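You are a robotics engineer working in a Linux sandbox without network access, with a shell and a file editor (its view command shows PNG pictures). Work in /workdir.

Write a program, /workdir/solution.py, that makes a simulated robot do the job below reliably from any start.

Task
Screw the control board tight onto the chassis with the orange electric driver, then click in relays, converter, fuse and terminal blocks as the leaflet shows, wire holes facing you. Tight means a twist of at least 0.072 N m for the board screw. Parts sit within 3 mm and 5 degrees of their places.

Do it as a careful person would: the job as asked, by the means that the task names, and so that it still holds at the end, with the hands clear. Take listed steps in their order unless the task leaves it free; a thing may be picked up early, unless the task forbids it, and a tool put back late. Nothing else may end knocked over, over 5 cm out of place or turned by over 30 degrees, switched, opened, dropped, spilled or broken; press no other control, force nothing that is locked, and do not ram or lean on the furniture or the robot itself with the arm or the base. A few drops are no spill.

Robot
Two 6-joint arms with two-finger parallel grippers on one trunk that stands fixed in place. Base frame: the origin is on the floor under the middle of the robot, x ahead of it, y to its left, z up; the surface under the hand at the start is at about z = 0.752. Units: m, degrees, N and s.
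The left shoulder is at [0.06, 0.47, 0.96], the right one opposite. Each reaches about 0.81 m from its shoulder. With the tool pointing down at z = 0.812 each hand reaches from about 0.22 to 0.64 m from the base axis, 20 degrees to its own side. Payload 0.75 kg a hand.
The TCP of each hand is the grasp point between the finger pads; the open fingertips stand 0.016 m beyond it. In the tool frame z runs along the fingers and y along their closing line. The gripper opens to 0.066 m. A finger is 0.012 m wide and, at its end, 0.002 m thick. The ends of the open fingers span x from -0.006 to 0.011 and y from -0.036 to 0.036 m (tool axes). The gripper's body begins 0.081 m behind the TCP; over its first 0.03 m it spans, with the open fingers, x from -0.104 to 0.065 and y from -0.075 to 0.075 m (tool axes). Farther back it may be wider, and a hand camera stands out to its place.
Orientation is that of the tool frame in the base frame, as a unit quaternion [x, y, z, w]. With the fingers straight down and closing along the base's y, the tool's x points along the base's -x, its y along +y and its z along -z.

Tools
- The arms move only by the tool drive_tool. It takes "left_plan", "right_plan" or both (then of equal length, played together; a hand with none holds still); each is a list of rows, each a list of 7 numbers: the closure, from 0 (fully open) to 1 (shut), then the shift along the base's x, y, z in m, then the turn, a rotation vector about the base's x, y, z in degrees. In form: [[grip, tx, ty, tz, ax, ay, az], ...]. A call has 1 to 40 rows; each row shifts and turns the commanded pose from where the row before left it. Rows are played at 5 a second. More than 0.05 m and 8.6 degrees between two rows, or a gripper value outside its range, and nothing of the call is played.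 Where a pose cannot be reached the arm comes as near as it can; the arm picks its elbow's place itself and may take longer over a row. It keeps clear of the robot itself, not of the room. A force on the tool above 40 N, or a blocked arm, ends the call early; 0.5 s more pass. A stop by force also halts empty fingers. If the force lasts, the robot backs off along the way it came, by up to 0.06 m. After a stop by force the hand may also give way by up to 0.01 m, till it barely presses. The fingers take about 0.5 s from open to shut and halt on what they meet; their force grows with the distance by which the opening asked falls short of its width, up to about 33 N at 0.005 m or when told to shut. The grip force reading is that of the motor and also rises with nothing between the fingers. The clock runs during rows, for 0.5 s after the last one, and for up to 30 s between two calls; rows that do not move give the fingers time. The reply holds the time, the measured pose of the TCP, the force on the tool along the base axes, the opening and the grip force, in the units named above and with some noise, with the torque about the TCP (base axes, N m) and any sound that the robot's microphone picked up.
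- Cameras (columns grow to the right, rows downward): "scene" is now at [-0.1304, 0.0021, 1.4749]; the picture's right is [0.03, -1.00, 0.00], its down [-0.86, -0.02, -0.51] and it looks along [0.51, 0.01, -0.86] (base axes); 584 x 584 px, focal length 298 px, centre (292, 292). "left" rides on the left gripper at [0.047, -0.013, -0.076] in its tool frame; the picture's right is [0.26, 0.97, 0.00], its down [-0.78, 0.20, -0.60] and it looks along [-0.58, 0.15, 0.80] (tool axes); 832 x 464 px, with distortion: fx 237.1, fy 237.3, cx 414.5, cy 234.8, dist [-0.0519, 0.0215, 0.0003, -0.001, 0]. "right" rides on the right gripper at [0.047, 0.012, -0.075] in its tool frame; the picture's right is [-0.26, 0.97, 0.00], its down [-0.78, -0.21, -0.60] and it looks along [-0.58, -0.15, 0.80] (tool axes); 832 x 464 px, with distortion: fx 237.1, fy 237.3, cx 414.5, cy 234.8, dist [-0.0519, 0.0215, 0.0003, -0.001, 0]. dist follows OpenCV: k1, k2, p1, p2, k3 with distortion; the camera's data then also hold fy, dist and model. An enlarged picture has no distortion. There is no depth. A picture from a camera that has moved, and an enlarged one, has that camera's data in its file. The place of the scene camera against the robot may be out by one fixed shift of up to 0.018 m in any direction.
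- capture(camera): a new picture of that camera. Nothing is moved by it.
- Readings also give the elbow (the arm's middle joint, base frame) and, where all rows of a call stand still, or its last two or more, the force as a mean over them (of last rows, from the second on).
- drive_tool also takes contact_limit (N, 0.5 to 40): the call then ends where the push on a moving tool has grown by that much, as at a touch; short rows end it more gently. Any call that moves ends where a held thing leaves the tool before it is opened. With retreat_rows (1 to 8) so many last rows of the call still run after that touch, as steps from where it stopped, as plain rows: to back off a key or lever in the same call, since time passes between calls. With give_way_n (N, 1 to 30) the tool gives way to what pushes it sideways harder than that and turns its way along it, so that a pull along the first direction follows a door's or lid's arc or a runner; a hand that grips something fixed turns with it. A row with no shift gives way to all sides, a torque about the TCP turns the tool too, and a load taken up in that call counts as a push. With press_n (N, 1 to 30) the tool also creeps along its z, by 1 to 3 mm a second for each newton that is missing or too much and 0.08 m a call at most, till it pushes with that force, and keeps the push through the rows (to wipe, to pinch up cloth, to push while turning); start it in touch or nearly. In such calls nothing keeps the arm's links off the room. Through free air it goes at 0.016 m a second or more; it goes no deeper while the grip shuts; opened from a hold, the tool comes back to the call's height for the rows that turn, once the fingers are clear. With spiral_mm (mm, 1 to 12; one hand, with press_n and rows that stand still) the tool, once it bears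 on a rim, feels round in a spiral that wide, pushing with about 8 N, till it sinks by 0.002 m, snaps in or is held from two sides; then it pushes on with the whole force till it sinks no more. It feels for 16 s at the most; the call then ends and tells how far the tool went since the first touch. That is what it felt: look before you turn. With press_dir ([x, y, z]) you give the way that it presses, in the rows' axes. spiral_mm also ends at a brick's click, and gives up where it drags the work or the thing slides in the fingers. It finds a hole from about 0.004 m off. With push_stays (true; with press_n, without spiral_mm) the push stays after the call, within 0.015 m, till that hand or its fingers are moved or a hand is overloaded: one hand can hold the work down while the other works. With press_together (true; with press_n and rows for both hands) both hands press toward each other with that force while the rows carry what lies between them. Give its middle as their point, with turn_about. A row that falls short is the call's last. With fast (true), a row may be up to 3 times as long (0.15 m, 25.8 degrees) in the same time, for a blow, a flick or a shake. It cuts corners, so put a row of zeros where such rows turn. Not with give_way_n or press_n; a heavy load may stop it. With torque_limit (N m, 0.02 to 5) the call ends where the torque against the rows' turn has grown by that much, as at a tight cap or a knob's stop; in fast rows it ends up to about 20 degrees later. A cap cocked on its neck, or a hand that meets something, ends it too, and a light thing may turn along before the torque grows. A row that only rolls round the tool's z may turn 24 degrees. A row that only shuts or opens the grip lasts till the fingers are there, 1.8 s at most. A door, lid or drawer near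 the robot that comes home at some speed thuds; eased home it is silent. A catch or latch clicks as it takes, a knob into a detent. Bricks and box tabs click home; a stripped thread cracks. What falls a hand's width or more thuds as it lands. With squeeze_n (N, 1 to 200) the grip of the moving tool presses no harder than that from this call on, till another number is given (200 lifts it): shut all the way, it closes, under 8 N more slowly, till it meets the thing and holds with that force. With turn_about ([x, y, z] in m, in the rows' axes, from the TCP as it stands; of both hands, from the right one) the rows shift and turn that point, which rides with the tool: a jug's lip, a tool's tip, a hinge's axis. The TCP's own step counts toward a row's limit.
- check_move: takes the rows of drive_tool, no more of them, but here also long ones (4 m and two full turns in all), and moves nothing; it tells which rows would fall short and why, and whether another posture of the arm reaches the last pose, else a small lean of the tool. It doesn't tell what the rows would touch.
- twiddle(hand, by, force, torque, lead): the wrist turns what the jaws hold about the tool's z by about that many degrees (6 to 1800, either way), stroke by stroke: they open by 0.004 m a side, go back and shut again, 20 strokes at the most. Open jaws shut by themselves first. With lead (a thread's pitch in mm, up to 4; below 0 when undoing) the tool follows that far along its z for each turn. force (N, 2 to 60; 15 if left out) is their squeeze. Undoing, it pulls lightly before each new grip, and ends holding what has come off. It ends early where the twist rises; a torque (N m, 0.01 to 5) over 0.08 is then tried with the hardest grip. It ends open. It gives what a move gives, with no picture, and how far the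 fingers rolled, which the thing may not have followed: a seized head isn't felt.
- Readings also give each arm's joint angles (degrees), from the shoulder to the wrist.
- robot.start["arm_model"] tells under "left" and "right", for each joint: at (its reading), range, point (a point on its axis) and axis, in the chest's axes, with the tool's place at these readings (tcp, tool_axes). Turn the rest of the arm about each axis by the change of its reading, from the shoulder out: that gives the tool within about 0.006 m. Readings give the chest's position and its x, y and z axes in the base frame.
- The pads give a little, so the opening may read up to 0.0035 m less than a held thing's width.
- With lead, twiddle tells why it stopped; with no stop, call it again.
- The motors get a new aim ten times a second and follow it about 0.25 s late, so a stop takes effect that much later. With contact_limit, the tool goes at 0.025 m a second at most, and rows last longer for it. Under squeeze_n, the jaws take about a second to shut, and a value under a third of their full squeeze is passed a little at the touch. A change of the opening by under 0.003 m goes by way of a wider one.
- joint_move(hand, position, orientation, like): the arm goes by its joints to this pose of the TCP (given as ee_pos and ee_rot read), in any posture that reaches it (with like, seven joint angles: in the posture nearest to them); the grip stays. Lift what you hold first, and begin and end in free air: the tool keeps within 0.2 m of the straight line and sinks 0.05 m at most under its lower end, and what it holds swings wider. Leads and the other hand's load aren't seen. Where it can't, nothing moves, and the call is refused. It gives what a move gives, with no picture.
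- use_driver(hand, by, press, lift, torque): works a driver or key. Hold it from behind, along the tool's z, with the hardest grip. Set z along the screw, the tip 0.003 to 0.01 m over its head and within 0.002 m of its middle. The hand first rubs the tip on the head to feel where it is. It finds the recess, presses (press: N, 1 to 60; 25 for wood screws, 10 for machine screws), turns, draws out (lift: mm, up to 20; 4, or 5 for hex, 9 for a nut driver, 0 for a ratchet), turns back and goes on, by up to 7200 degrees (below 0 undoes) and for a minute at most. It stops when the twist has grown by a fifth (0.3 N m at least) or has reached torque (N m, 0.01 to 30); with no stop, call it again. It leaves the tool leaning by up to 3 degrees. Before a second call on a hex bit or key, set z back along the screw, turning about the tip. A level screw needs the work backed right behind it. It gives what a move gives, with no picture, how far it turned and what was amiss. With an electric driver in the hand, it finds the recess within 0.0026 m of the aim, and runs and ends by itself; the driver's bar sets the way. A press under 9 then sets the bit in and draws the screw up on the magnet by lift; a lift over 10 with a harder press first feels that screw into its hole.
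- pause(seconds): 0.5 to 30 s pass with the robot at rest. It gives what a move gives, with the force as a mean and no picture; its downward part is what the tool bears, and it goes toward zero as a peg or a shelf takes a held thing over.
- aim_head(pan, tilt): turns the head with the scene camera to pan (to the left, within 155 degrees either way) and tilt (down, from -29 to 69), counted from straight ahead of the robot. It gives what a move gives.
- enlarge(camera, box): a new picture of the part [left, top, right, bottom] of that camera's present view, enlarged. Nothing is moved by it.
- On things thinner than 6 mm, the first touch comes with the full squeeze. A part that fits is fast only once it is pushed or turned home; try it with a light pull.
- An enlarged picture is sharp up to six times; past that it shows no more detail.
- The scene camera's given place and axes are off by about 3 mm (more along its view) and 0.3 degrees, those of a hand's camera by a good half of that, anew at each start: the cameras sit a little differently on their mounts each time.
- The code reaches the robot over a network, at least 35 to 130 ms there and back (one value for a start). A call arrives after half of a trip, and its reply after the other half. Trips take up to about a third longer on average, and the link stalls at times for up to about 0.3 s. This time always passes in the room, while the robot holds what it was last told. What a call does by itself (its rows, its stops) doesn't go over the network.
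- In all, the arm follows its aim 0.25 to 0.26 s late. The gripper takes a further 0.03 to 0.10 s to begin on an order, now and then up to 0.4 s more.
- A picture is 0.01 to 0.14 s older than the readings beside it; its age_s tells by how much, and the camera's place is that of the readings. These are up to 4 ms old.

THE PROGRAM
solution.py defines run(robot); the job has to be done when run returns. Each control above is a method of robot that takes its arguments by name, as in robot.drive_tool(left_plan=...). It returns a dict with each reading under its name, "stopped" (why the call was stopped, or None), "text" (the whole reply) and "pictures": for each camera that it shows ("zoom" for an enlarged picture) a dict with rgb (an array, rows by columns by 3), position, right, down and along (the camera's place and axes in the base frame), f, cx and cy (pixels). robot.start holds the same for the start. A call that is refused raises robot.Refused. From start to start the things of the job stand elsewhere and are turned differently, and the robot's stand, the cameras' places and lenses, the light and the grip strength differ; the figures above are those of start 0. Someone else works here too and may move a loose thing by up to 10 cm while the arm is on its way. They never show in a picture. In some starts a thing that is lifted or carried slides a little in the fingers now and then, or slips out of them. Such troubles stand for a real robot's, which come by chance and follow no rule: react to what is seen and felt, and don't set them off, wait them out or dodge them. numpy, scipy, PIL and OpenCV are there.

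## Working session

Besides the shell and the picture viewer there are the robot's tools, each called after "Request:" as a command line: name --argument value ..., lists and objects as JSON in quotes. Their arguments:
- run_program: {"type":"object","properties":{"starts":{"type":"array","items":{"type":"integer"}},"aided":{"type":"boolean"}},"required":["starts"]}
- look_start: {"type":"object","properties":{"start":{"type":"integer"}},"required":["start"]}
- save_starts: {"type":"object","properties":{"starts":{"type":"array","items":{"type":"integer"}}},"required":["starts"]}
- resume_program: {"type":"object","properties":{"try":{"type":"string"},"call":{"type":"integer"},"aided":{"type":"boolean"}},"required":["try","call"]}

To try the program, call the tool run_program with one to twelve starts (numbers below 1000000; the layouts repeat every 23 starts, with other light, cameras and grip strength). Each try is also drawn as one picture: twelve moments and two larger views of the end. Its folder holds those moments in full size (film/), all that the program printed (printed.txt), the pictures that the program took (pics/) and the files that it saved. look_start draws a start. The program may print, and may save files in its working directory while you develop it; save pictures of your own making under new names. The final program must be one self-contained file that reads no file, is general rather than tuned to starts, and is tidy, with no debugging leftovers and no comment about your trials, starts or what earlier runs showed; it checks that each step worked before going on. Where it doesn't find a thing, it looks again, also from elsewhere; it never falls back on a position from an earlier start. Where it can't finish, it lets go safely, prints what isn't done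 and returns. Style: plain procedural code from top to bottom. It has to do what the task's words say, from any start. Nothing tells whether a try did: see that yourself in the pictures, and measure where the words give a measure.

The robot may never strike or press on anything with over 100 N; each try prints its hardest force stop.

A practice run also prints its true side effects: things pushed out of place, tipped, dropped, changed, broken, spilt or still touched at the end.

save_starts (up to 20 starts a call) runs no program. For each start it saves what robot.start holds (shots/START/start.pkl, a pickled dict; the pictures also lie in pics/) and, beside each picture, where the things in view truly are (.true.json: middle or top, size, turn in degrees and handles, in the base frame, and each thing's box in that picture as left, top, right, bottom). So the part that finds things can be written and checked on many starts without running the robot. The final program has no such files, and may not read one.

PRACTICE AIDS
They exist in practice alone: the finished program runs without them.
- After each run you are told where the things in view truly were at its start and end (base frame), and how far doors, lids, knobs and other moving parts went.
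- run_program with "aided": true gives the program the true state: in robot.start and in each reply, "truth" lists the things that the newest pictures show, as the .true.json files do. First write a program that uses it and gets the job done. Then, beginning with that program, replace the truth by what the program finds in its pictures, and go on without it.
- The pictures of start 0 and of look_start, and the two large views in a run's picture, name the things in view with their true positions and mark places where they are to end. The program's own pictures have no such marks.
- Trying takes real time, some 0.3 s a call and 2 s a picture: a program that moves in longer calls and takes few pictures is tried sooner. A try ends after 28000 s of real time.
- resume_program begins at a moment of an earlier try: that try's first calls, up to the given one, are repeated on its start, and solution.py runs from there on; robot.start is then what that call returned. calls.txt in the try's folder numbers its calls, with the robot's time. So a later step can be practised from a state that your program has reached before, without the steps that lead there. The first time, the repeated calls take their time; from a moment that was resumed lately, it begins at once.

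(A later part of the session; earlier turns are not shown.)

```bash
cd /workdir; cat src/c_vis.py src/d_models.py
```

```text
# ------------------------------------------------------------------ fitting edge models to pictures
# An edge model is an array with one row for each sample point on an edge of a thing.

AT, ALONG, INWARD, FACE_A, FACE_B, TONE = (slice(i, i + 3) for i in range(0, 18, 3))
LIGHT, CREASE, SPAN = 18, 19, 20


def tone(rgb):
    """Brightness and two opponent colours, on a logarithmic scale."""
    mix = np.array([[1 / 3, 1 / 3, 1 / 3], [0.707, -0.707, 0], [0.408, 0.408, -0.816]], np.float32)
    return np.log(np.asarray(rgb, np.float32) + 14) @ mix.T


def edge_rows(points, along, inward, face_a, face_b, colour, length, crease=0):
    rows = np.zeros((len(points), 21))
    rows[:, AT], rows[:, ALONG], rows[:, INWARD] = points, along, inward
    rows[:, FACE_A], rows[:, FACE_B] = face_a, face_b
    rows[:, TONE], rows[:, LIGHT] = tone(COLOURS[colour][0]), COLOURS[colour][1]
    rows[:, CREASE], rows[:, SPAN] = crease, length / max(len(points), 1)
    return rows


def line_edge(start, end, inward, face_a, face_b, colour, count, crease=0):
    start, end = np.asarray(start, float), np.asarray(end, float)
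    points = start + np.outer((np.arange(count) + 0.75) / (count + 0.5), end - start)
    return edge_rows(points, unit(end - start), inward, face_a, face_b, colour, norm(end - start), crease)


def rectangle_edges(centre, size, colour, count, inside=1, axes=(X, Y, Z)):
    """A flat rectangle of that colour; with inside -1, a window in that colour."""
    rows = []
    for i in (0, 1):
        for side in (-1, 1):
            middle, half = centre + side * axes[i] * size[i] / 2, axes[1 - i] * size[1 - i] / 2
            rows.append(line_edge(middle - half, middle + half, -side * inside * axes[i],
                                  axes[2], axes[2], colour, count))
    return np.vstack(rows)


def circle_edges(centre, radius, colour, count, inside=1):
    angles = np.arange(count) * 2 * np.pi / count
    outward = np.c_[np.cos(angles), np.sin(angles), np.zeros(count)]
    return edge_rows(centre + radius * outward, np.cross(Z, outward), -inside * outward, Z, Z, colour,
                     2 * np.pi * radius)


def box_edges(foot, size, colour, count, crease=0):
    """The twelve edges of a box that stands with the middle of its bottom at foot."""
    axes, rows = np.eye(3), []
    for i, j, k in ((0, 1, 2), (1, 2, 0), (2, 0, 1)):
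        for a in (-1, 1):
            for b in (-1, 1):
                middle = foot + (Z * size[2] + a * axes[i] * size[i] + b * axes[j] * size[j]) / 2
                half = axes[k] * size[k] / 2
                rows.append(line_edge(middle - half, middle + half, -a * axes[i] - b * axes[j], a * axes[i],
                                      b * axes[j], colour, np.resize(count, 3)[k], crease))
    return np.vstack(rows)


def turned_edges(profile, colour, count, flat=0.0, sides=24):
    """The outline of a body turned from (radius, height) pairs; flat draws it out to a rounded square."""
    angles = (np.arange(2 * sides) + 1) * np.pi / sides
    around = np.c_[np.cos(angles), np.sin(angles), 0 * angles]
    outward, before, after = around[::2], np.roll(around[1::2], 1, 0), around[1::2]
    profile = np.asarray(profile) * MM
    slopes = unit(np.diff(profile, axis=0))
    rings = [np.sign(outward) * flat + outward * r + Z * z for r, z in profile]
    rows = []
    for i, (dr, dz) in enumerate(slopes):
        normal = outward * dz - Z * dr
        length = norm(profile[i + 1] - profile[i])
        steps = round(count * length / np.ptp(profile[:, 1])) if abs(dz) > 0.1 else 0
        for share in (np.arange(steps) + 0.5) / max(steps, 1):
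            rows.append(edge_rows(rings[i] * (1 - share) + rings[i + 1] * share, outward * dr + Z * dz, -normal,
                                  before * dz - Z * dr, after * dz - Z * dr, colour, sides * length / steps))
        if i:
            below = outward * slopes[i - 1, 1] - Z * slopes[i - 1, 0]
            rows.append(edge_rows(rings[i], np.cross(Z, outward), -normal - below, normal, below, colour,
                                  2 * np.pi * profile[i, 0]))
            for way in (X, Y, -X, -Y) if flat else ():
                a, b = way * dz - Z * dr, way * slopes[i - 1, 1] - Z * slopes[i - 1, 0]
                middle, half = way * (flat + profile[i, 0]) + Z * profile[i, 1], np.cross(Z, way) * flat
                rows.append(line_edge(middle - half, middle + half, -a - b, a, b, colour, count // 3))
    return np.vstack(rows)


def moved_edges(edges, frame):
    edges = edges.copy()
    edges[:, AT] = carry(frame, edges[:, AT])
    for columns in (ALONG, INWARD, FACE_A, FACE_B):
        edges[:, columns] = edges[:, columns] @ frame[:3, :3].T
    return edges


def solid(foot, size, frame=None):
    """A box as its centre frame and half sizes; foot is the middle of its bottom."""
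    centre = pose(np.asarray(foot, float) + Z * size[2] / 2)
    return (centre if frame is None else frame @ centre), np.asarray(size, float) / 2


def placed(solids, frame):
    return [(frame @ centre, half) for centre, half in solids]


def project(picture, points):
    local = (np.asarray(points) - picture["frame"][:3, 3]) @ picture["frame"][:3, :3]
    return local[..., :2] / np.maximum(local[..., 2:], 1e-3) * picture["f"] + picture["centre"]


def rays(picture, pixels):
    flat = (np.asarray(pixels, float) - picture["centre"]) / picture["f"]
    return unit(np.concatenate([flat, np.ones_like(flat[..., :1])], -1) @ picture["frame"][:3, :3].T)


def on_level(picture, pixels, height):
    """Where the pixels' rays meet a level plane."""
    eye, way = picture["frame"][:3, 3], rays(picture, pixels)
    return eye + way * ((height - eye[2]) / np.minimum(way[..., 2:], -1e-3))


def sample(image, pixels):
    flat = np.asarray(pixels, np.float32).reshape(-1, 2)
    padded = np.resize(flat, (-(-len(flat) // 1024), 1024, 2))
    values = cv2.remap(image, padded, None, cv2.INTER_LINEAR, borderMode=cv2.BORDER_CONSTANT)
    return values.reshape((-1,) + image.shape[2:])[:len(flat)].reshape(np.shape(pixels)[:-1] + image.shape[2:])


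def hidden(eye, points, solids):
    """Which points have one of the solids between them and the eye."""
    out = np.zeros(len(points), bool)
    for centre, half in solids:
        start = (points - centre[:3, 3]) @ centre[:3, :3]
        way = (eye - points) @ centre[:3, :3] + 1e-12
        a, b = (-half - start) / way, (half - start) / way
        enter = np.maximum(np.minimum(a, b).max(1), 0)
        out |= (np.minimum(np.maximum(a, b).min(1), 1) - enter) * norm(way) > 0.3 * MM
    return out


def visible_edges(picture, model, frame, blockers=()):
    """The model's samples that the picture shows, their outward normals in it, and which are creases."""
    edges, eye = model["edges"], picture["frame"][:3, 3]
    view = unit(carry(inverse(frame), eye) - edges[:, AT])
    a, b = (view * edges[:, FACE_A]).sum(1), (view * edges[:, FACE_B]).sum(1)
    flat = (edges[:, FACE_A] == edges[:, FACE_B]).all(1)
    crease = ~flat & (np.minimum(a, b) > 0.2) & (edges[:, CREASE] > 0)
    points = carry(frame, edges[:, AT])
    pixels = project(picture, points)
    along = (project(picture, carry(frame, edges[:, AT] + 1e-4 * edges[:, ALONG])) - pixels) / 1e-4
    apart = np.arange(len(edges)) * 0.618 % 1 < norm(along) * edges[:, SPAN] / 3.5
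    facing = np.where(flat, a > 0.15, crease | (a * b < 0))
    keep = np.flatnonzero(facing & apart & (sample(picture["free"], pixels) > 250))
    keep = keep[~hidden(eye, points[keep], placed(model.get("solids", []), frame) + list(blockers))]
    edges, pixels, along = edges[keep], pixels[keep], unit(along[keep])
    inward = project(picture, carry(frame, edges[:, AT] + 1e-4 * edges[:, INWARD])) - pixels
    normals = along[:, ::-1] * [1, -1]
    return keep, normals * -np.sign((normals * inward).sum(1))[:, None], crease[keep]


def edge_strength(edges, inner, outer):
    """How much nearer to an edge's own colour its inner side is than its outer side."""
    scale = np.stack([edges[..., LIGHT], 1 + 0 * edges[..., LIGHT], 1 + 0 * edges[..., LIGHT]], -1)
    return norm((outer - edges[..., TONE]) * scale) - norm((inner - edges[..., TONE]) * scale)


def match_edges(picture, model, frame, reach, blockers=()):
    """For each visible sample, the nearest fitting edge within reach (pixels) along its normal."""
    keep, normals, crease = visible_edges(picture, model, frame, blockers)
    if not len(keep):
        return keep, np.zeros((0, 2)), normals, np.zeros(0)
    edges = model["edges"][keep]
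    pixels = project(picture, carry(frame, edges[:, AT]))
    steps = np.arange(-reach - 4, reach + 4.1)
    line = pixels[:, None] + steps[:, None] * normals[:, None]
    sideways = normals[:, None, ::-1] * [1.2, -1.2]
    profile = sample(picture["rgb"], np.stack([line - sideways, line, line + sideways])).mean(0)
    tones = tone(profile)
    inner, outer = tones[:, 2:-6], tones[:, 6:-2]
    shade = np.abs(inner - outer)[..., 0] * np.exp(-(norm((outer - inner)[..., 1:]) / 0.3) ** 2)
    strength = np.where(crease[:, None], shade, edge_strength(edges[:, None], inner, outer))
    slope = norm(profile[:, 2:] - profile[:, :-2])
    peak = (slope[:, 3:-3] >= slope[:, 2:-4]) & (slope[:, 3:-3] >= slope[:, 4:-2])
    score = np.tanh(strength / 0.35) * peak * np.exp(-0.5 * (steps[4:-4] / reach) ** 2)
    best, row = score.argmax(1), np.arange(len(keep))
    window = slope[row[:, None], best[:, None] + np.arange(1, 6)]
    window = np.clip(np.minimum(window, window[:, 2:3]) - 0.4 * window[:, 2:3], 1e-9, None)
    offset = steps[4:-4][best] + window @ np.arange(-2, 3) / window.sum(1)
    weight = np.clip((score[row, best] - 0.12) / 0.25, 0, 1)
    return keep, pixels + offset[:, None] * normals, normals, weight


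def fit(pictures, model, frame, sigma, reaches=(10, 6, 4, 3), blockers=(), centre=None, prior=None):
    """Refine a thing's frame in one or more pictures; sigma tells how far it may lie from the prior."""
    prior = frame if prior is None else prior
    centre = prior[:3, 3] if centre is None else centre
    information = np.diag(sigma ** -2.0)
    for reach in reaches:
        matches = [match_edges(picture, model, frame, reach, blockers) for picture in pictures]
        weight = np.concatenate([match[3] for match in matches])
        for cut in (reach, reach / 2, reach / 4):
            rows, misses = [], []
            for picture, (keep, found, normals, _) in zip(pictures, matches):
                points = carry(frame, model["edges"][keep, AT])
                local = carry(inverse(picture["frame"]), points)
                pull = np.c_[normals, -(normals * local[:, :2]).sum(1) / local[:, 2]] * picture["f"] / local[:, 2:]
                pull = pull @ picture["frame"][:3, :3].T
                rows.append(np.c_[pull, np.cross(points - centre, pull)])
                misses.append(((found - project(picture, points)) * normals).sum(1))
            rows, miss = np.vstack(rows), np.concatenate(misses)
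            trust = weight / (1 + (miss / cut) ** 2) ** 2 / max(1, cut) ** 2
            total = rows.T @ (rows * trust[:, None]) + information
            pull = rows.T @ (trust * miss) - information @ twist_between(prior, frame, centre)
            frame = nudged(frame, np.linalg.solve(total, pull), centre)
    hits = int(((np.abs(miss) < 1.3) & (weight > 0.3)).sum())
    return {"frame": frame, "hits": hits, "share": hits / max(len(miss), 1), "covariance": np.linalg.inv(total)}


def rank_frames(picture, model, frames, blur, blockers=()):
    """A coarse score for each of many frames that all show the thing much as the first does."""
    keep, normals, crease = visible_edges(picture, model, frames[0], blockers)
    some = np.flatnonzero(~crease)[::max(1, len(keep) // 250)]
    if not len(some):
        return np.zeros(len(frames))
    edges, normals, frames = model["edges"][keep[some]], normals[some], np.asarray(frames)
    if ("soft", blur) not in picture:
        picture["soft", blur] = cv2.GaussianBlur(tone(picture["rgb"]), (0, 0), blur * 0.6)
    pixels = project(picture, edges[:, AT] @ frames[:, :3, :3].transpose(0, 2, 1) + frames[:, None, :3, 3])
    inner, outer = (sample(picture["soft", blur], pixels + side * blur * normals) for side in (-1, 1))
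    free = sample(picture["free"], pixels) > 250
    return (np.tanh(edge_strength(edges, inner, outer) / 0.35) * free).mean(1)



def search(pictures, model, frame, sigma, blockers=(), centre=None, tries=3):
    """Like fit, for a thing that may lie many pixels from where it is expected."""
    centre = frame[:3, 3] if centre is None else centre
    twists = np.vstack([np.zeros(6), np.random.default_rng(0).normal(size=(3000, 6)) * sigma * 1.2])
    frames = np.tile(np.eye(4), (len(twists), 1, 1))
    frames[:, :3, :3] = Rotation.from_rotvec(twists[:, 3:]).as_matrix()
    frames[:, :3, 3] = centre + twists[:, :3]
    frames = frames @ shifted(frame, -centre)
    scores, widest = np.zeros(len(frames)), 2
    for picture in pictures:
        shown = model["edges"][visible_edges(picture, model, frame, blockers)[0][::5], AT]
        if len(shown):
            pixels = np.array([project(picture, carry(other, shown)) for other in frames[:20]])
            blur = int(np.clip(np.median(norm(pixels - pixels[0])) / 3.5, 2, 9))
            scores += rank_frames(picture, model, frames, blur, blockers)
            widest = max(widest, blur)
    reaches = (2 * widest + 2, widest + 4, widest + 2, 4, 3)
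    fits = [fit(pictures, model, frames[i], sigma, reaches, blockers, centre, frame)
            for i in np.argsort(-scores)[:tries]]
    return max(fits, key=lambda found: found["hits"])


# ------------------------------------------------------------------ what the things look like (sizes in mm)

# Colour under even light, and how much its brightness counts beside its hue.
COLOURS = {"mat": ((85, 130, 180), 0.3), "board": ((25, 140, 65), 0.15), "white": ((235, 235, 240), 0.7),
           "black": ((25, 25, 28), 0.5), "teal": ((70, 120, 115), 0.3), "steel": ((110, 120, 145), 0.3),
           "yellow": ((220, 185, 40), 0.1), "green": ((75, 150, 60), 0.2), "grey": ((120, 122, 135), 0.3),
           "orange": ((205, 100, 35), 0.1), "blue": ((35, 80, 190), 0.2), "red": ((170, 30, 35), 0.1),
           "metal": ((150, 148, 150), 0.1), "tray": ((60, 60, 68), 0.3)}

# Colour, size and socket height of the parts as they sit on the board: x away from the robot, y to its left.
PARTS = {"blue relay": ("blue", (28, 21, 35), 10), "yellow relay": ("yellow", (28, 21, 35), 10),
         "converter": ("white", (25, 40, 18), 8), "fuse": ("red", (12, 28, 26), 11),
         "green terminal block": ("green", (14, 40, 22), 9), "grey terminal block": ("grey", (14, 26, 22), 9),
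         "orange terminal block": ("orange", (14, 20, 22), 9)}
# The leaflet's plan, in its order.
SOCKETS = [("blue relay", 48.3, 56.3), ("yellow relay", 48.3, 19), ("yellow relay", 48.3, -19),
           ("blue relay", 48.3, -56.3), ("converter", -1.8, 58.1), ("fuse", -1.8, -55.3),
           ("green terminal block", -57, 48), ("grey terminal block", -57, -6), ("orange terminal block", -57, -52.2)]
SCREW_HOLES = [(63, -100), (-63, -100), (-63, 100), (63, 100)]
PINS = [(18, -100), (18, 100)]


def mm(*numbers):
    return np.array(numbers, float) * MM


def board_model():
    edges, solids = [rectangle_edges(0 * Z, mm(150, 220), "board", 40)], [solid(mm(0, 0, -1.6), mm(150, 220, 1.6))]
    for x, y in SCREW_HOLES + PINS:
        edges += [circle_edges(mm(x, y, 0.1), 5.1 * MM, "white", 32),
                  circle_edges(mm(x, y, 0.1), 3 * MM, "white", 24, -1)]
    for kind, x, y in SOCKETS:
        colour, size, height = PARTS[kind]
        size = mm(size[0] + 4.6, size[1] + 4.6, height)
        edges.append(box_edges(mm(x, y, 0), size, colour if "terminal" in kind else "black", (8, 8, 2)))
        solids.append(solid(mm(x, y, 0), size))
    edges.append(rectangle_edges(mm(-2, 0, 28), mm(9.3, 34.4), "yellow", 6))
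    solids += [solid(mm(-2, 0, 0), mm(13, 34.4, 28)), solid(mm(-2, 0, 0), mm(27, 24, 22))]
    return {"edges": np.vstack(edges), "solids": solids}


def chassis_model():
    edges = [box_edges(mm(0, 0, -12), mm(228, 307, 12), "black", (30, 30, 0)),
             rectangle_edges(0 * Z, mm(220.6, 300.4), "teal", 30),
             box_edges(0 * Z, mm(170, 250, 11.8), "steel", (30, 30, 0))]
    solids = [solid(mm(0, 0, -12), mm(228, 307, 12))]
    for a in (1, -1):
        solids += [solid(mm(a * 83.8, 0, 0), mm(2.4, 250, 11.8)), solid(mm(0, a * 123.8, 0), mm(170, 2.4, 11.8))]
        for b in (1, -1):
            for foot, size in ((mm(a * 91.9, b * 90, 0), mm(11.3, 23.4, 6.6)),
                               (mm(a * 60, b * 131.8, 0), mm(23.4, 11.3, 6.6))):
                edges.append(box_edges(foot, size, "white", (4, 4, 0)))
    edges += [circle_edges(mm(x, y, 18.5), 2.16 * MM, "black", 12) for x, y in SCREW_HOLES]
    solids += [solid(mm(x, y, 0), mm(9, 9, 18.3)) for x, y in SCREW_HOLES]
    solids += [solid(mm(x, y, 0), mm(6, 6, 27)) for x, y in PINS]
    return {"edges": np.vstack(edges), "solids": solids}


def box_model(colour, size):
    return {"edges": box_edges(0 * Z, mm(*size), colour, 10, 1), "solids": [solid(0 * Z, mm(*size))]}


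def screw_model():
    profile = [(0, 0), (2.1, 0), (2.45, 0.5), (2.45, 16), (4.5, 16), (4.5, 18.5), (3.2, 20), (0, 20)]
    return {"edges": turned_edges(profile, "metal", 30, sides=32),
            "solids": [solid(0 * Z, mm(3.4, 3.4, 16)), solid(mm(0, 0, 16), mm(6.4, 6.4, 3))]}


def driver_model():
    """The tip of the bit is the origin."""
    handle = [(0, 112), (0.1, 112), (3, 112.8), (5.2, 115), (6, 118), (6, 214), (5.2, 217), (3, 219.2), (0.1, 220),
              (0, 220)]
    bit = [(0, 0), (0.6, 0), (3, 5), (3, 84)]
    return {"edges": np.vstack([turned_edges(handle, "orange", 36, 15 * MM), turned_edges(bit, "black", 60)]),
            "solids": [solid(0 * Z, mm(1, 1, 86)), solid(mm(0, 0, 86), mm(24, 24, 26)),
                       solid(mm(0, 0, 96), mm(76, 10, 12)), solid(mm(0, 0, 114), mm(38, 38, 104))]}


def finger_outline(opening, back):
    """The four long edges of both fingers, at these distances from the tips: [finger, edge, distance, xyz]."""
    tips = np.array([[-1.4, -0.1, 15.7], [8.2, -0.1, 15.7], [-1.4, 2.8, 15.7], [8.2, 2.8, 15.7]]) * MM
    slopes = np.array([[-0.348, 0.095, -1], [0.28, 0.095, -1], [-0.3, 0.403, -1], [0.213, 0.403, -1]])
    finger = tips[:, None] + slopes[:, None] * np.asarray(back)[:, None] + Y * opening / 2
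    return np.array([finger, finger * [1, -1, 1]])


def finger_model(opening):
    edges = []
    for finger in finger_outline(opening, mm(0, 32)):
        edges += [line_edge(*finger[0], X, -Z, -Z, "black", 16), line_edge(*finger[3], -X, -Z, -Z, "black", 16),
                  line_edge(finger[0, 0] + X * MM, finger[1, 0] - X * MM, -Z, -Z, -Z, "black", 6)]
    return {"edges": np.vstack(edges)}


MODELS = {"board": board_model(), "chassis": chassis_model(), "screw": screw_model(), "driver": driver_model(),
          **{kind: box_model(*PARTS[kind][:2]) for kind in PARTS}}
```

```bash
cd /workdir; cat src/e_look.py src/f_move.py src/z_run.py
```

```text
# ------------------------------------------------------------------ taking pictures

def given_frame(shot):
    axes = np.c_[shot["right"], shot["down"], shot["along"]]
    return pose(shot["position"], Rotation.from_matrix(axes).as_matrix())


def as_picture(shot, frame, gains=1.0):
    free = np.zeros(shot["rgb"].shape[:2], np.uint8)
    free[4:-4, 4:-4] = 255
    return {"rgb": (shot["rgb"] * gains).astype(np.float32), "free": free, "frame": frame, "f": shot["f"],
            "centre": np.array([shot["cx"], shot["cy"]]) - 0.5}


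def colour_distance(tones, colour):
    return norm((tones - tone(COLOURS[colour][0])) * np.float32([COLOURS[colour][1], 1, 1]))


def mat_gains(rgb):
    """The factors that give the bench's mat its proper colour, or None where too little of it shows."""
    pixels = rgb[::4, ::4].reshape(-1, 3).astype(np.float32)
    gains = np.ones(3)
    for limit in (0.3, 0.15):
        mat = colour_distance(tone(pixels * gains), "mat") < limit
        if mat.mean() < 0.04:
            return None
        gains = COLOURS["mat"][0] / np.median(pixels[mat], 0)
    return gains


def zoom_box(view, points, focal):
    """The part of a camera's view that holds the points and is enlarged to this focal length at most."""
    whole = np.array(view["free"].shape[::-1])
    pixels = np.clip(project(view, points), 0, whole)
    size = whole * np.clip((np.ptp(pixels, axis=0) / whole).max(), max(view["f"] / focal, 1 / 6), 1)
    corner = np.clip((pixels.min(0) + pixels.max(0) - size) / 2, 0, whole - size)
    return np.r_[corner, corner + size].round(2).tolist()


def around(points, reach):
    """Points that lie this far from the given ones, to all six sides."""
    return (np.reshape(points, (-1, 1, 3)) + np.vstack([np.eye(3), -np.eye(3)]) * reach).reshape(-1, 3)


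def corners(box):
    return carry(box[0], np.array([(a, b, c) for a in (-1, 1) for b in (-1, 1) for c in (-1, 1)]) * box[1])


def paint(mask, picture, points, value):
    """Fill the outline that the points have in the picture, if they lie before the camera."""
    if carry(inverse(picture["frame"]), points)[:, 2].min() > 2 * MM:
        pixels = np.clip(project(picture, points), -2e4, 2e4).round().astype(np.int32)
        cv2.fillConvexPoly(mask, cv2.convexHull(pixels), value)
    return mask


def mask_arm(picture, arm):
    hand = hand_frame(arm)
    for finger in finger_outline(arm["opening"], mm(0, 80)):
        paint(picture["free"], picture, carry(hand, around(finger, 1.5 * MM)), 0)
    for box in placed(gripper_solids(arm), hand) + link_solids(arm, arm["q"]):
        paint(picture["free"], picture, corners(box), 0)


def scene_picture(job, points):
    view = job["scene"]
    shot = job["robot"].enlarge(camera="scene", box=zoom_box(view, points, 1800))["pictures"]["zoom"]
    picture = as_picture(shot, view["frame"], job["gains"])
    for arm in job["arms"]:
        mask_arm(picture, arm)
    return picture


def hand_picture(job, arm, points=None, focal=700):
    """A picture from a hand's camera, the whole view or the part round the points, with the fingers masked."""
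    view = dict(arm["view"], frame=hand_frame(arm) @ arm["mount"])
    box = [0, 0, *view["free"].shape[::-1]] if points is None else zoom_box(view, points, focal)
    shot = job["robot"].enlarge(camera=arm["name"], box=box)["pictures"]["zoom"]
    arm["q"] = sharpen_joints(arm, arm["q"], given_frame(shot) @ inverse(arm["given mount"]))
    if arm["gains"] is None:
        arm["gains"] = mat_gains(shot["rgb"])
    picture = as_picture(shot, hand_frame(arm) @ arm["mount"], 1.0 if arm["gains"] is None else arm["gains"])
    picture["whole"] = picture["free"].copy()
    for finger in finger_outline(arm["opening"], mm(0, 75)):
        paint(picture["free"], picture, carry(hand_frame(arm), around(finger, 1.2 * MM)), 0)
    mask_arm(picture, other_arm(job, arm))
    return picture


def standing(job, but=()):
    """The things whose places are known and that no hand holds."""
    out = [*but, *(arm["load"] for arm in job["arms"])]
    return [thing for thing in job["things"] if thing["frame"] is not None and not any(thing is o for o in out)]


def solids_of(things):
    return [box for thing in things for box in placed(thing["model"]["solids"], thing["frame"])]


def load_solids(arm, q=None):
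    return placed(arm["load"]["model"]["solids"], hand_frame(arm, q) @ arm["hold"]) if arm["load"] else []


def gripper_solids(arm):
    """Camera, rail, bracket and motor in the tool frame."""
    return [solid(mm(52, -12.5 * arm["side"], -98), mm(28, 30, 33)), solid(mm(2, 0, -125), mm(64, 150, 44)),
            solid(mm(-66, 0, -135), mm(76, 50, 52)), solid(mm(0, 0, -215), mm(80, 80, 90))]


def finger_solids(opening):
    solids = []
    for near, far in ((0, 10), (10, 24), (24, 45), (45, 70)):
        for finger in finger_outline(opening, mm(near, far)).reshape(2, -1, 3):
            low, high = finger.min(0) - Z * 0.027 * (far == 70), finger.max(0)
            solids.append((pose((low + high) / 2), (high - low) / 2))
    return solids


def link_solids(arm, q):
    points = chain(arm, q)[2]
    solids = []
    for start, end in ((points[1], points[2]), (points[2], points[3])):
        along, across = unit(end - start), turn(Z, q[0])[:, 1]
        solids.append((pose((start + end) / 2, np.c_[np.cross(across, along), across, along]), mm(40, 45, 175)))
    return solids


def arm_solids(arm, q=None):
    q = arm["q"] if q is None else q
    return placed(gripper_solids(arm) + finger_solids(arm["opening"]), hand_frame(arm, q)) + link_solids(arm, q)


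def other_arm(job, arm):
    return job["arms"][arm is job["arms"][0]]


def hand_doubt(arm):
    """Standard deviations of the hand's true frame."""
    slope = error_slope(arm)
    return np.sqrt(np.diag(slope @ arm["doubt"] @ slope.T) + spread(0.7, 0.2) ** 2)


def landmarks(job, but=()):
    """The edges of all that stands on the bench, as one model."""
    marks = [thing for thing in standing(job, but) if "edges" in thing["model"] and thing["kind"] != "screw"]
    return {"edges": np.vstack([moved_edges(thing["model"]["edges"], thing["frame"]) for thing in marks])}


def blockers_for(job, but=()):
    """All that may hide something from a camera."""
    solids = solids_of(standing(job, but))
    for arm in job["arms"]:
        solids += [] if any(arm["load"] is thing for thing in but) else load_solids(arm)
    return solids


def sight(job, arm):
    """Learn where the hand truly is from the known things in its camera; tells whether that worked."""
    picture = hand_picture(job, arm)
    hand, doubt = hand_frame(arm), hand_doubt(arm)
    world, blockers = landmarks(job), blockers_for(job)
    if doubt[3:].max() > np.radians(0.5):
        start = search([picture], world, np.eye(4), doubt, blockers, hand[:3, 3], 5)["frame"]
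    else:
        start = fit([picture], world, np.eye(4), doubt, (8, 5), blockers, hand[:3, 3])["frame"]
    found = fit([picture], world, start, spread(10, 3), (4, 3), blockers, hand[:3, 3])
    good = found["hits"] > 40 and found["share"] > 0.5
    good = good and learn_error(arm, inverse(found["frame"]) @ hand, found["covariance"])
    note("sight", arm["name"], found["hits"], found["share"], good, twist_between(hand, hand_frame(arm)) / spread(1, 1))  # DEV
    sketch(job, picture, world, found["frame"], blockers)  # DEV
    return good


def pin_down(job, picture, point):
    """Correct a picture's frame by the known things that it shows round a point."""
    found = fit([picture], landmarks(job), np.eye(4), spread(0.5, 0.1), (8, 5, 3, 3), blockers_for(job), point)
    note("pin", found["hits"], found["share"], twist_between(np.eye(4), found["frame"], point) / spread(1, 1))  # DEV
    if found["hits"] > 25 and found["share"] > 0.5:
        picture["frame"] = inverse(found["frame"]) @ picture["frame"]
    return picture


def learn_mount(arm, pictures):
    """Find where the camera truly sits on the hand from the fingers in its pictures."""
    views = [dict(picture, frame=arm["given mount"], free=picture["whole"]) for picture in pictures]
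    found = fit(views, finger_model(arm["opening"]), np.eye(4), spread(1.5, 0.12), (14, 10, 8, 6, 4, 3))
    note("mount", arm["name"], found["hits"], found["share"], twist_between(np.eye(4), found["frame"]) / spread(1, 1))  # DEV
    if found["share"] > 0.4:
        arm["mount"] = inverse(found["frame"]) @ arm["given mount"]
    return found["share"] > 0.4


# ------------------------------------------------------------------ moving

class Trouble(Exception):
    """A step didn't work."""


def lag(arm, q, way):
    """How far the soft joints come to rest from their aim after turning that way (-1 to 1)."""
    load = gravity_levers(arm, q)
    sag = load * [0, 1.25, 0.9, 0.3, 0.3, 0] + arm["bias"][0]
    friction = [0.14, 0.2, 0.1, 0.1, 0.1, 0.12] + np.abs(load) * [0, 0.55, 0, 0, 0, 0] + arm["bias"][1]
    return sag - friction * way


def learn_lag(arm, wanted, way):
    miss = np.clip(arm["q"] - wanted, -1, 1) * np.abs(way)
    arm["bias"] = np.clip(arm["bias"] + [0.2 * miss, -0.15 * miss * way], [[-1], [-0.1]], [[1], [0.6]])


def play(job, arm, aims, grips=None, **options):
    """Send joint aims to the arm as rows of drive_tool."""
    grips = [arm["grip"]] * len(aims) if grips is None else grips
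    for first in range(0, len(aims), 40):
        rows = []
        for aim, grip in zip(aims[first:first + 40], grips[first:]):
            step = twist_between(chain(arm, arm["aim"])[0], chain(arm, aim)[0]).round(9)
            rows.append([float(grip), *step[:3].tolist(), *np.degrees(step[3:]).tolist()])
            arm["aim"], arm["grip"] = np.array(aim), grip
        reply = take_readings(job, job["robot"].drive_tool(**{arm["name"] + "_plan": rows}, **options))
        if reply["stopped"] or "press_n" in options:
            arm["aim"], arm["in step"] = arm["q"] - lag(arm, arm["q"], 0), False
            break
    return reply


def paced(arm, aims, speed):
    """Rows that lead smoothly from the first of these aims through the others; speed is in m/s."""
    fine = [aims[0]]
    for a, b in zip(aims, aims[1:]):
        fine.extend(np.linspace(a, b, int(np.abs(b - a).max() / 3) + 2)[1:])
    frames = [chain(arm, q)[0] for q in fine]
    steps = np.array([twist_between(a, b) for a, b in zip(frames, frames[1:])])
    effort = np.max([norm(steps[:, :3]), 0.3 * norm(steps[:, 3:]), 0.02 * speed * np.abs(np.diff(fine, axis=0)).max(1)], 0)
    clock = np.r_[0, np.cumsum(effort + 1e-9)]
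    count = int(clock[-1] / (0.2 * speed)) + 1
    pace = np.r_[0.5, np.ones(count - 1), 0.5] if clock[-1] > 0.02 else np.ones(count)
    times = np.cumsum(pace) / pace.sum() * clock[-1]
    return list(np.array([np.interp(times, clock, column) for column in np.transpose(fine)]).T)


def get_in_step(job, arm):
    """Tell the arm to be where it is, so that its aim is known exactly."""
    aim = np.clip(arm["q"] - lag(arm, arm["q"], 0), JOINT_LOW, JOINT_HIGH)
    tool = chain(arm, aim)[0]
    try:
        take_readings(job, job["robot"].joint_move(
            hand=arm["name"], position=tool[:3, 3].tolist(), like=np.insert(aim * arm["signs"], 2, 0).tolist(),
            orientation=Rotation.from_matrix(tool[:3, :3]).as_quat().tolist()))
        arm["aim"], arm["in step"] = aim, True
    except job["robot"].Refused as refusal:
        print("The", arm["name"], "arm goes on from its reading:", refusal)


def line_joints(arm, q, goal, spare=0):
    """Postures along the straight way to the goal frame, or None."""
    start, route = hand_frame(arm, q), [q]
    twist = twist_between(start, goal)
    count = int(max(norm(twist[:3]) / 0.012, norm(twist[3:]) / 0.05)) + 1
    for share in np.arange(1, count + 1) / count:
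        q = joints_for(arm, nudged(start, twist * share), q, spare)
        if q is None or np.abs(q - route[-1]).max() > 25:
            return None
        route.append(q)
    return route


def glide(job, arm, goal, speed=0.05, learn=True, **options):
    """Move the hand along a straight line."""
    route = line_joints(arm, arm["q"], goal)
    if route is None:
        raise Trouble("the " + arm["name"] + " hand doesn't reach")
    ways = np.tanh(np.diff(route, axis=0) / 0.05)
    aims = [q - lag(arm, q, way) for q, way in zip(route, [ways[0], *ways])]
    rows = paced(arm, [arm["aim"], aims[0]], 0.15) + paced(arm, aims, speed)
    reply = play(job, arm, rows + rows[-1:], **options)
    if learn and arm["in step"]:
        learn_lag(arm, route[-1], ways[-1])
    note("glide miss", twist_between(goal, hand_frame(arm)) / spread(1, 1), arm["force"])  # DEV
    return reply


def set_opening(job, arm, width, **options):
    return play(job, arm, [arm["aim"]], [float(np.clip(1 - width / 0.066, 0, 1))], **options)


def skin(solids, step):
    """Points all over the solids."""
    points = [np.zeros((0, 3))]
    for centre, half in solids:
        grid = np.stack(np.meshgrid(*(np.linspace(-1, 1, int(2 * h / step) + 2) for h in half)), -1).reshape(-1, 3)
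        points.append(carry(centre, grid[np.abs(grid).max(1) == 1] * half))
    return np.vstack(points)


def packed(solids):
    return np.array([centre for centre, _ in solids]), np.array([half for _, half in solids])


def distances(points, obstacles):
    """From each of the packed solids to each point; below zero inside."""
    centres, halves = obstacles
    beyond = np.abs((points - centres[:, None, :3, 3]) @ centres[:, :3, :3]) - halves[:, None]
    return norm(np.maximum(beyond, 0)) + np.minimum(beyond.max(-1), 0)


def gap(points, obstacles):
    """The least distance between points and packed solids, up to 4 cm."""
    middle = points.mean(0, keepdims=True)
    near = distances(middle, obstacles)[:, 0] < norm(points - middle).max() + 0.04
    return distances(points, (obstacles[0][near], obstacles[1][near])).min(initial=0.04)


def hand_shape(arm, opening, load=()):
    """Groups of points in the tool frame, each with the room that it needs beyond the fingers'."""
    fingers = finger_outline(opening, mm(0, 4, 9, 15, 22, 30, 40, 52, 70))
    fingers = np.concatenate([fingers, (fingers[:, ::2] + fingers[:, 1::2]) / 2], 1).reshape(-1, 3)
    shape = [(fingers, 0), (skin(gripper_solids(arm), 0.035), 4 * MM)]
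    return shape + [(skin(load, 0.025), 0)] if load else shape


def present_shape(arm):
    return hand_shape(arm, arm["opening"], placed(arm["load"]["model"]["solids"], arm["hold"]) if arm["load"] else ())


def clearance(arm, q, shape, obstacles):
    hand, joints = hand_frame(arm, q), chain(arm, q)[2]
    forearm = gap(np.linspace(joints[2], joints[3], 10), (obstacles[0], obstacles[1] + 0.05))
    return min(forearm, *(gap(carry(hand, points), obstacles) - room for points, room in shape))


def obstacles_for(job, arm=None, but=()):
    """The things on the bench, packed; for an arm, the other arm and its load as well."""
    solids = solids_of(standing(job, but))
    if arm:
        other = other_arm(job, arm)
        solids += arm_solids(other) + ([] if any(other["load"] is thing for thing in but) else load_solids(other))
    return packed(solids)


def raised(arm, q, height, fold=0):
    """The posture with the hand about that much higher and, by fold degrees of the elbow, nearer."""
    angle = np.degrees(height / max(norm(chain(arm, q)[2][3, :2] - arm["shoulder"][:2]), 0.3))
    fold = np.clip(135 - q[2], 0, fold)
    wrist = (angle - fold / 2) * np.cos(np.radians(q[3]))
    return np.clip(q + [0, -angle - fold / 2, fold, 0, wrist, 0], JOINT_LOW, JOINT_HIGH)


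def route_room(arm, route, shape, obstacles, enough):
    """By how much a route keeps more room than it should; gives up below enough."""
    postures = np.array(route[:1] + paced(arm, route, 0.1))
    points = np.array([chain(arm, q)[0][:3, 3] for q in postures])
    gone = np.r_[0, np.cumsum(norm(np.diff(points, axis=0)))]
    first, last = (clearance(arm, q, shape, obstacles) for q in (route[0], route[-1]))
    wanted = np.minimum(0.022, np.minimum(first + 0.12 * gone, last + 0.12 * (gone[-1] - gone)) - 3 * MM)
    room = 1.0
    for i in np.argsort(np.arange(len(postures)) * 0.618 % 1):
        room = min(room, clearance(arm, postures[i], shape, obstacles) - wanted[i])
        if room < enough:
            break
    return room


def find_route(job, arm, goal):
    shape, obstacles, start = present_shape(arm), obstacles_for(job, arm), arm["q"]
    heights = [hand_frame(arm, q)[2, 3] for q in (start, goal)]
    best, best_room = None, -0.008
    for extra, fold in [(None, 0), (0.01, 0), (0.04, 0), (0.08, 0), (0.03, 40), (0.14, 0), (0.08, 70), (0.22, 0),
                        (0.2, 50), (0.3, 20)]:
        route = [start, goal] if extra is None else [
            start, *(raised(arm, q, max(heights) + extra - z, fold) for q, z in zip((start, goal), heights)), goal]
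        room = route_room(arm, route, shape, obstacles, best_room)
        if room > best_room:
            best, best_room = route, room
        if room > 0:
            break
    return best


def travel(job, arm, goal, speed=0.2):
    """Move through free air to a posture; the other arm makes way if it has to."""
    if not arm["in step"]:
        get_in_step(job, arm)
    other = other_arm(job, arm)
    crowded = clearance(arm, goal, present_shape(arm), packed(arm_solids(other))) < 0.025 and not other["load"]
    route = None if crowded else find_route(job, arm, goal)
    if route is None and not other["load"] and not is_parked(other) and goal is not arm["park"]:
        park(job, other)
        route = find_route(job, arm, goal)
    if route is None:
        raise Trouble("there is no free way for the " + arm["name"] + " arm")
    way = np.tanh((route[-1] - route[-2]) / 0.05)
    aims = [arm["aim"]] + [q - lag(arm, q, 0) for q in route[1:-1]] + [goal - lag(arm, goal, way)]
    rows = paced(arm, aims, speed)
    if play(job, arm, rows + rows[-1:])["stopped"]:
        raise Trouble("the " + arm["name"] + " arm was stopped on its way")


def is_parked(arm):
    return np.abs(arm["q"] - arm["park"]).max() < 5


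def park(job, arm):
    if not is_parked(arm):
        travel(job, arm, arm["park"])


def pointing(arm, point, tilt=0, spin=0):
    """A tool frame at the point: fingers down, tilted away from the shoulder, camera on the shoulder's side."""
    out = point - arm["shoulder"]
    return pose(point, turn(Z, np.degrees(np.arctan2(out[1], out[0])) + spin) @ turn(Y, 180 - tilt))


def viewpoint(job, arm, point, reach, slopes, spins=(0, 25, -25, 50, -50), avoid=()):
    """A posture in which the camera sees the point between the open fingers, looking down by one of the slopes."""
    shape, obstacles = present_shape(arm), obstacles_for(job, arm)
    eye = arm["mount"][:3, 3]
    for slope in slopes:
        for spin in spins:
            for distance in (reach, 1.3 * reach):
                frame = pointing(arm, point, 66 - slope, spin) @ pose(-eye - unit(Z * 0.03 - eye) * distance)
                q = joints_for(arm, frame, spare=1)
                if q is not None and clearance(arm, q, shape, obstacles) > 0.028:
                    if not avoid or clearance(arm, q, shape, packed(avoid)) > 0.028:
                        return q
    return None


# ------------------------------------------------------------------ the job

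def new_job(robot):
    start = robot.start
    job = {"robot": robot, "arms": [new_arm("left", 1, start), new_arm("right", -1, start)], "gains": 1.0}
    take_readings(job, start)
    for arm in job["arms"]:
        shot = start["pictures"][arm["name"]]
        arm["view"] = as_picture(shot, given_frame(shot))
        arm["mount"] = arm["given mount"] = inverse(chain(arm, arm["q"])[0]) @ given_frame(shot)
        arm["aim"] = arm["q"] - lag(arm, arm["q"], 0)
        arm["park"] = joints_for(arm, pointing(arm, arm["shoulder"] + [0.2, 0.14 * arm["side"], 0.13], 10))
    lowest = min(hand_frame(arm)[2, 3] for arm in job["arms"])
    unseen = {"solids": [solid(0 * Z, (3, 3, min(lowest - 0.05, 0.98)))]}
    job["things"] = [{"kind": "bench", "frame": np.eye(4), "model": unseen}]
    return job
```

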